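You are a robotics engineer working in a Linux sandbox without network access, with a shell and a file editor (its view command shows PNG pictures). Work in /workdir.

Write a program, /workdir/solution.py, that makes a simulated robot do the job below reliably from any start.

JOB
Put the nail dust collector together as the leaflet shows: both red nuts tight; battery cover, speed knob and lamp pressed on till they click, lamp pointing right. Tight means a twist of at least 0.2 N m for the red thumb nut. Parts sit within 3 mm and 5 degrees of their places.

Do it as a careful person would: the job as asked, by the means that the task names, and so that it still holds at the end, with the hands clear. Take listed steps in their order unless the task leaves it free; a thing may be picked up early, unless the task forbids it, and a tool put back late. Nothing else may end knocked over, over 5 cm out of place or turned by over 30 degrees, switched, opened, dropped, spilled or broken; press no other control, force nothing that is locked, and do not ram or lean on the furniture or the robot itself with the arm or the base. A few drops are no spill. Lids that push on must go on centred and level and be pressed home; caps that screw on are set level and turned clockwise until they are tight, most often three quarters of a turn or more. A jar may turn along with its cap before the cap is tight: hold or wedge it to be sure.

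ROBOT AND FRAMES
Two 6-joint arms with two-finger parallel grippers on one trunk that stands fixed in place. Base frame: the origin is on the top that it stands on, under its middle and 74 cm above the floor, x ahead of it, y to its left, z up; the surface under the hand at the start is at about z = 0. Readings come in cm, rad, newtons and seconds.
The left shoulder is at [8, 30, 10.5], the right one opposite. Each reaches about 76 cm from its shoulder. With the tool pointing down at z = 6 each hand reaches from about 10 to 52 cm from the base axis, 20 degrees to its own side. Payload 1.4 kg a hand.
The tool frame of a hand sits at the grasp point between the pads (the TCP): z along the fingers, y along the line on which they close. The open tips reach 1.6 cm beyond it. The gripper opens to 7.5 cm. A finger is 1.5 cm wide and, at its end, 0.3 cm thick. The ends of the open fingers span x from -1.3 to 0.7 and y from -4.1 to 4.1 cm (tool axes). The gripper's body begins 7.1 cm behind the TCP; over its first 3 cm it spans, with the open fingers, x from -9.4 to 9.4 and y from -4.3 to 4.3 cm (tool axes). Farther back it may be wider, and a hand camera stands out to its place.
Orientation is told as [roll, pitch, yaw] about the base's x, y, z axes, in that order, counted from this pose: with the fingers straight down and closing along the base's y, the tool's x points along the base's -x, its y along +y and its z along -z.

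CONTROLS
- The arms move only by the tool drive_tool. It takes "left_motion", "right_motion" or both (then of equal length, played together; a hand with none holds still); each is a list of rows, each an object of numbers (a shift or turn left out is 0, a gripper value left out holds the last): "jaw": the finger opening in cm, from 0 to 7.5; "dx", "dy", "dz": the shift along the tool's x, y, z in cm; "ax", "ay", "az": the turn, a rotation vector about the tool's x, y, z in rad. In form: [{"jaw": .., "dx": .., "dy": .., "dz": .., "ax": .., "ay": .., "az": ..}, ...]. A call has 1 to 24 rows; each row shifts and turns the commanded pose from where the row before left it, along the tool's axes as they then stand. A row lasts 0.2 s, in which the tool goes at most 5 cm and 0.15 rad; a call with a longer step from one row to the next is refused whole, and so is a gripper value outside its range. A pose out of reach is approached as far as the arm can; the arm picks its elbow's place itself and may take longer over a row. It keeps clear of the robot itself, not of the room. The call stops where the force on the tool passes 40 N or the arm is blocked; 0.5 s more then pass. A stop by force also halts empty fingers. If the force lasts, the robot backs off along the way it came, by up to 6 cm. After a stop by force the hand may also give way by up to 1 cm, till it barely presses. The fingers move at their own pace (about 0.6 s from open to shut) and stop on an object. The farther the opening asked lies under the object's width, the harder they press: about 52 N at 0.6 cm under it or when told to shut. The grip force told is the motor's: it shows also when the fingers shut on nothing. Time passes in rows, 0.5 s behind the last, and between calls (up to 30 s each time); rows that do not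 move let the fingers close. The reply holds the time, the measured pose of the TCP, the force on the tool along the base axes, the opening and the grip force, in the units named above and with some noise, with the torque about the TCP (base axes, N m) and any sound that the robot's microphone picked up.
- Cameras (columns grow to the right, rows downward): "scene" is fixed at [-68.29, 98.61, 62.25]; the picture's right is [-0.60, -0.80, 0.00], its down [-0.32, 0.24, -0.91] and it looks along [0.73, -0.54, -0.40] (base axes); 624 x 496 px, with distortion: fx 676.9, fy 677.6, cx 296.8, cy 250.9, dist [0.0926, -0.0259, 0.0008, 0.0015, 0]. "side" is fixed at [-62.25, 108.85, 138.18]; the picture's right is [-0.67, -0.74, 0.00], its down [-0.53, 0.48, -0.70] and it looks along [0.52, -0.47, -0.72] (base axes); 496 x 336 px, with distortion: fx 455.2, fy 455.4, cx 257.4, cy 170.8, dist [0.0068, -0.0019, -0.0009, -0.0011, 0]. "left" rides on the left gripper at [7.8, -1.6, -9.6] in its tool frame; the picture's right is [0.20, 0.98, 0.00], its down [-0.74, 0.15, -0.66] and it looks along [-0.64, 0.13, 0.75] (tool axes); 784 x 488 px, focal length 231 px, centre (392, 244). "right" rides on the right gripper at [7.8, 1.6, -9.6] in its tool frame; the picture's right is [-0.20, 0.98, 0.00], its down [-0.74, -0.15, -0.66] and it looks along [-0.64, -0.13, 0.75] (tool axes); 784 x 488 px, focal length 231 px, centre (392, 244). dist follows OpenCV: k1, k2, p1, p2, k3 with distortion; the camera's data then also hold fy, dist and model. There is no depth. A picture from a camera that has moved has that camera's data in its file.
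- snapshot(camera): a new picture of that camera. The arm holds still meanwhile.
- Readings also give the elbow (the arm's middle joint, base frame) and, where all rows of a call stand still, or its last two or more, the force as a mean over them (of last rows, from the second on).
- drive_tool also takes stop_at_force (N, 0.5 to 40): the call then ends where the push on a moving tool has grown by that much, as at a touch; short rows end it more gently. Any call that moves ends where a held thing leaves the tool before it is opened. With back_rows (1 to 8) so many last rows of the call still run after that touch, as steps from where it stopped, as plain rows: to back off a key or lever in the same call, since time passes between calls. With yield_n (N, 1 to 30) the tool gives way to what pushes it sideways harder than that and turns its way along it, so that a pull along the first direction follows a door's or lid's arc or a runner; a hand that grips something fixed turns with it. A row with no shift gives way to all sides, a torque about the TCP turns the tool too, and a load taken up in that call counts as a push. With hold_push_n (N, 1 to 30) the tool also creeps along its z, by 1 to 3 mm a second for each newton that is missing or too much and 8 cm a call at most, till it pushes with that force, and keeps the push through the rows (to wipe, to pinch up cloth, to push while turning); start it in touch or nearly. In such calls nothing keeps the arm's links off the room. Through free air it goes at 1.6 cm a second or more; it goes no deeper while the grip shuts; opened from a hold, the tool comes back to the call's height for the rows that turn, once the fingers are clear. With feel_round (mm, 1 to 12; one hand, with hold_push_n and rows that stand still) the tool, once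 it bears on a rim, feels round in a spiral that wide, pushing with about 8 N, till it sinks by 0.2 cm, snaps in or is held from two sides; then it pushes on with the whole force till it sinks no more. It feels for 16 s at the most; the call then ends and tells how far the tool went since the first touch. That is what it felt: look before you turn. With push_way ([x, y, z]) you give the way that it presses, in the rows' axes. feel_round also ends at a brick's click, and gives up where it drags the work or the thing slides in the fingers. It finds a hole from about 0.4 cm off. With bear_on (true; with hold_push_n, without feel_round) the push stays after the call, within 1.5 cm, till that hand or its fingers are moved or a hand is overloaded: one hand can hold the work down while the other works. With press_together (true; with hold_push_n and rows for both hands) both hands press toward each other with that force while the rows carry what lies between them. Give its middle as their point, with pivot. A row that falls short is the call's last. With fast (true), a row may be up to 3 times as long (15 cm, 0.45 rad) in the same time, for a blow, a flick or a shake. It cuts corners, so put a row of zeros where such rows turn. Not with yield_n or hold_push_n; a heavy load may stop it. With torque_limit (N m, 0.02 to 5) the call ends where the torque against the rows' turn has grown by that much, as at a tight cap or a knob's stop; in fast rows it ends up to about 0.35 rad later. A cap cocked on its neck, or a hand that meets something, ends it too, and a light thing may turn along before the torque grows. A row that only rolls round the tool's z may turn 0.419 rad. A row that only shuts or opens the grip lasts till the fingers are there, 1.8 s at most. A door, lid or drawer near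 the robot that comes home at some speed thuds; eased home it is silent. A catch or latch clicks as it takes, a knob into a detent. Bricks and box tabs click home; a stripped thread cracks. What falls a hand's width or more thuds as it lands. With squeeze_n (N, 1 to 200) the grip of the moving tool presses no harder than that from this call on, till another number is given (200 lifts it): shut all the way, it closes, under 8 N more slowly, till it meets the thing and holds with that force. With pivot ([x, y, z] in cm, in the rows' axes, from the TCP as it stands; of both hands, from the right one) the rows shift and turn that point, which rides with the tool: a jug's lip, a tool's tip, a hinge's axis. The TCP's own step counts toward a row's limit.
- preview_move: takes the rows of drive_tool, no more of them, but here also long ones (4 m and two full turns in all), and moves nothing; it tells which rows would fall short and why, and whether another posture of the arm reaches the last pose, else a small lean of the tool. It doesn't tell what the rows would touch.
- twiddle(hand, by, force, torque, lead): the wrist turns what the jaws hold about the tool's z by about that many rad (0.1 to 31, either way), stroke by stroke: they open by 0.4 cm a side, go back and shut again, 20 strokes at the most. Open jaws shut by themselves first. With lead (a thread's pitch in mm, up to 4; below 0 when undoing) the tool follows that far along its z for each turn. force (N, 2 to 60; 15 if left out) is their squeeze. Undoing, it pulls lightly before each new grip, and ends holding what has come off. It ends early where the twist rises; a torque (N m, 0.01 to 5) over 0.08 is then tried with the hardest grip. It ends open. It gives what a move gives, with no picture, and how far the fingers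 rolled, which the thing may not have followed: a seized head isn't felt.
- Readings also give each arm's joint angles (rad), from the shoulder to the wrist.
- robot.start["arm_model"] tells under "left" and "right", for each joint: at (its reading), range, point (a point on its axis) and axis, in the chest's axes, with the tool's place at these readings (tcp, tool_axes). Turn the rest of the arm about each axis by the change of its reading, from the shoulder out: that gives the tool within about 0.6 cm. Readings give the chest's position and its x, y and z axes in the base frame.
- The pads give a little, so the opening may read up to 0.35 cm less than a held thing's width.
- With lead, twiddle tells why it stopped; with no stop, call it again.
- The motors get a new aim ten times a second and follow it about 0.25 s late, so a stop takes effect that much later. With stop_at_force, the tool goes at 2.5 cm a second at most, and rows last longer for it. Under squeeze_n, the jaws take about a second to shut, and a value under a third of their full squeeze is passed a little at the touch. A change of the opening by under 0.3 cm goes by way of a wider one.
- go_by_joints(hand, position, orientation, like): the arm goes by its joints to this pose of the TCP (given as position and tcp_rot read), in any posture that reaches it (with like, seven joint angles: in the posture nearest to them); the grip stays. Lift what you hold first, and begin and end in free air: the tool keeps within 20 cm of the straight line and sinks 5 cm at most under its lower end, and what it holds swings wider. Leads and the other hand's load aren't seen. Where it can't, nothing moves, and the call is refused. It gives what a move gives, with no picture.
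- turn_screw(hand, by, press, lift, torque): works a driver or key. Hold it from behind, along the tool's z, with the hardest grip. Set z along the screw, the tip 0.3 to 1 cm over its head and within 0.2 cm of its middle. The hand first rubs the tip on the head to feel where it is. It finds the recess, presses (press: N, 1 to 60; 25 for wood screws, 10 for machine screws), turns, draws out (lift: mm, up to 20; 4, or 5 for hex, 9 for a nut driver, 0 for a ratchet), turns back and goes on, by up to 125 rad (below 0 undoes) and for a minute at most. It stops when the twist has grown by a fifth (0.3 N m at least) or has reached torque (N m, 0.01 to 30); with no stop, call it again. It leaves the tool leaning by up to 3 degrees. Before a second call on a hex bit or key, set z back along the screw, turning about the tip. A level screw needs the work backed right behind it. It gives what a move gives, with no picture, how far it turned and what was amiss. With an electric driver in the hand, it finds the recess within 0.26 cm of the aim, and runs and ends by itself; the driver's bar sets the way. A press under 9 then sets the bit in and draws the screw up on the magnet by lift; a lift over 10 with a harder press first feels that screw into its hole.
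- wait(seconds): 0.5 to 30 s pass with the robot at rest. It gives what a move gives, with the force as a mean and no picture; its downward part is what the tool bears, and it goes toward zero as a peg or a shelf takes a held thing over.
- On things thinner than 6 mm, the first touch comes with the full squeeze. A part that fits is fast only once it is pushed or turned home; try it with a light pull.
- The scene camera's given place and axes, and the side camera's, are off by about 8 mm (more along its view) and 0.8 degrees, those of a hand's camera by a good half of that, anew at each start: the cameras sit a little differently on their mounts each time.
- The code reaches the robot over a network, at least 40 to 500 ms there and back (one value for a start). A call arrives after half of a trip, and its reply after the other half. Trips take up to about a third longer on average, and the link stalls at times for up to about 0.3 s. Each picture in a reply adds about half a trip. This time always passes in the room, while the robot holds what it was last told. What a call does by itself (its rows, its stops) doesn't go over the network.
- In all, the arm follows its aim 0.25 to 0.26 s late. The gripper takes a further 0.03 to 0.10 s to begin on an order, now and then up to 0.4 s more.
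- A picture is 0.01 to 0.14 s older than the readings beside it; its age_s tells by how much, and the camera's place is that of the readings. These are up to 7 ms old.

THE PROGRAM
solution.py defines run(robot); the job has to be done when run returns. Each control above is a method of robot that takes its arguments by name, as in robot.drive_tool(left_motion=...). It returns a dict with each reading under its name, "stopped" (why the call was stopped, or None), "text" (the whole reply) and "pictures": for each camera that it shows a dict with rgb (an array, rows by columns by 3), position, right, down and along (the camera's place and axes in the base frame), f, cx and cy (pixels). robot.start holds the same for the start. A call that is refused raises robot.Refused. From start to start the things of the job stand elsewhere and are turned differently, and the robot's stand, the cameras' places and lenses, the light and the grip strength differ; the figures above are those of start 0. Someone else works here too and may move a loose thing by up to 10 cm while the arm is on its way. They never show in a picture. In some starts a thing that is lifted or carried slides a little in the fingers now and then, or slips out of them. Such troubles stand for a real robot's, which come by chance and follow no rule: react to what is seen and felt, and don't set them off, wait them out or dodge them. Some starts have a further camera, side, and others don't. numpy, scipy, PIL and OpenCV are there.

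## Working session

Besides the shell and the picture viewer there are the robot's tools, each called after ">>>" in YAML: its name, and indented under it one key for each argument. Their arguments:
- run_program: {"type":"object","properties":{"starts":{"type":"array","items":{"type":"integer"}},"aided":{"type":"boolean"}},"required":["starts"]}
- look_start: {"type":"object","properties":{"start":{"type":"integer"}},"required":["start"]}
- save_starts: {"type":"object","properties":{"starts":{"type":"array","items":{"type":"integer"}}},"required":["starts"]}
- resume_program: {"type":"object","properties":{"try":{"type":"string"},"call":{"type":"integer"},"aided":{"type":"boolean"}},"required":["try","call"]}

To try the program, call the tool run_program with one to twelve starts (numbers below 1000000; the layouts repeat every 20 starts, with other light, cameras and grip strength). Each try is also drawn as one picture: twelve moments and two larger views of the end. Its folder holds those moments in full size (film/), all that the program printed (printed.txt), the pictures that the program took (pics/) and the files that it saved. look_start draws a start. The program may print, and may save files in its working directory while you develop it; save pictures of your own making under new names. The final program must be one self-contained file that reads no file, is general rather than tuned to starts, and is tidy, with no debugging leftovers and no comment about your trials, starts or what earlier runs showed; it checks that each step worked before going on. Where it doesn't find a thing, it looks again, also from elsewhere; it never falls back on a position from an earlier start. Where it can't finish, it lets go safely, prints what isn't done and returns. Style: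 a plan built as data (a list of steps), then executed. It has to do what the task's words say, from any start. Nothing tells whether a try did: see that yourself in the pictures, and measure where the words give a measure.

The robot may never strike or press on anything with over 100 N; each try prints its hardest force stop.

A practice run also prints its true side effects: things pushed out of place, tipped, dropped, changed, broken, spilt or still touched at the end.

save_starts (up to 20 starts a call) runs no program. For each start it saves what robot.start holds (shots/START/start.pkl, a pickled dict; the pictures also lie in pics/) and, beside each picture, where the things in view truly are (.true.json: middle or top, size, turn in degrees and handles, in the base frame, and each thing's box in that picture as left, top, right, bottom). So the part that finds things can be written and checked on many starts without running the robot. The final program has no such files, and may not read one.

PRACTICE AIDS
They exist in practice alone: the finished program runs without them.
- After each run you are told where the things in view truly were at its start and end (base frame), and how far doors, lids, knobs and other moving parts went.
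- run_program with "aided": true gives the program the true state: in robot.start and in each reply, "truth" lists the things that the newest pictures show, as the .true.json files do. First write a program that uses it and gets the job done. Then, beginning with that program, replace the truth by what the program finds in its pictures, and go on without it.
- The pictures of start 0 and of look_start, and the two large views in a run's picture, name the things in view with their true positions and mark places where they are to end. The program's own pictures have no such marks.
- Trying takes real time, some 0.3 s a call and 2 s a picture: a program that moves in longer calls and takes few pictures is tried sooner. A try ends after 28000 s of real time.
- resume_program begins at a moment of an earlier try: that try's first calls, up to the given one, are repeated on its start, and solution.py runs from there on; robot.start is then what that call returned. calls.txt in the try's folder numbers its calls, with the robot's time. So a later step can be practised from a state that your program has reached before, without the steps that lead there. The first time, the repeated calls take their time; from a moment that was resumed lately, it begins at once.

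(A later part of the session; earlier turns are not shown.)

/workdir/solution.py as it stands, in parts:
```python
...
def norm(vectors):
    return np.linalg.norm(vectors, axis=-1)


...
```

```bash
cd /workdir && python - <<'E'
import numpy as np
K='fan filter grille battery brush rest cover knob lamp'.split()
S=np.array([(0,-2.5)]*3+[(-13.8,-2.5),(13.8,5),(0,7.2),(-13.8,-2.5),(13.8,-5.5),(-12.14,5.6)])
D={174:((23.9,12.4,89),[26.4,12.4,26.3,12.5,26.4,12.4,26.3,-1.3,19.1,26.2,16.7,12.5,26.3,-1.4,29.6,26.2,18.2,.3]),
175:((26.2,5.4,163),[27,7.7,26.9,7.7,27,7.7,40.2,3.8,11.5,4.6,24.2,-1.5,40.2,3.7,14.6,14.6,36.2,-3.5]),
176:((32.4,21.6,-90),[29.9,21.6,29.9,21.7,29.9,21.5,29.9,35.5,37.4,7.9,39.6,21.6,29.9,35.4,26.9,7.8,38,33.8]),
177:((35.4,20.4,80),[37.8,20,37.8,19.9,37.8,20.1,35.4,6.5,32.8,34.8,28.3,21.7,35.5,6.4,43.1,33.1,27.8,9.4]),
178:((27.5,.3,160),[28.3,2.6,28.3,2.7,28.3,2.7,41.3,-2,12.9,.2,25.1,-6.5,41.4,-2,16.4,10.2,37.1,-9.1]),
179:((27.3,-14.8,179),[27.3,-12.2,27.2,-12.2,27.3,-12.3,41.2,-12.5,13.4,-19.5,27.1,-21.9,41.1,-12.5,13.6,-9,39.3,-20.6]),
180:((29.6,27.3,85),[32,27,32.1,27.2,32,27,30.8,13.4,25.9,41.4,22.4,27.9,30.8,13.3,36.3,40.5,22.9,15.7]),
181:((37.6,23.1,-86),[35.2,23,35.2,22.9,35.2,22.9,34.1,36.7,43.6,9.7,44.8,23.7,34.1,36.7,33.2,9,42.3,35.7])}
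for s,(h,p) in D.items():
    a=np.radians(h[2]);e=np.linalg.norm((np.reshape(p,(-1,2))-h[:2])@[[np.cos(a),-np.sin(a)],[np.sin(a),np.cos(a)]]-S,axis=1);print(s,K[e.argmax()],round(10*e.max(),1),'mm')
E
cat runs/049_start*/printed.txt runs/050_start*/printed.txt | sed -E 's/^[^:]*: the .* is not where/not where/' | cut -c1-110 | sort | uniq -c; md5sum solution.py runs/050_start181/solution.py
```

```text
174 battery 2.0 mm
175 fan 1.1 mm
176 grille 1.0 mm
177 grille 1.5 mm
178 brush 1.4 mm
179 filter 1.8 mm
180 fan 1.2 mm
181 knob 1.3 mm
     20 The dust collector is put together.
     11 not where it should be
      1 place battery: the battery does not go in
      1 place battery: the left arm was held up (stopped in row 7 (left hand): the held thing left the tool; the comma
      1 place second nut: the right arm was held up (stopped in row 5 (right hand): the force on the tool passed its l
      1 place wrist rest: the right arm was held up (it lags behind)
223d5b4b34769c6a0bfbd655966f8c94  solution.py
223d5b4b34769c6a0bfbd655966f8c94  runs/050_start181/solution.py
```

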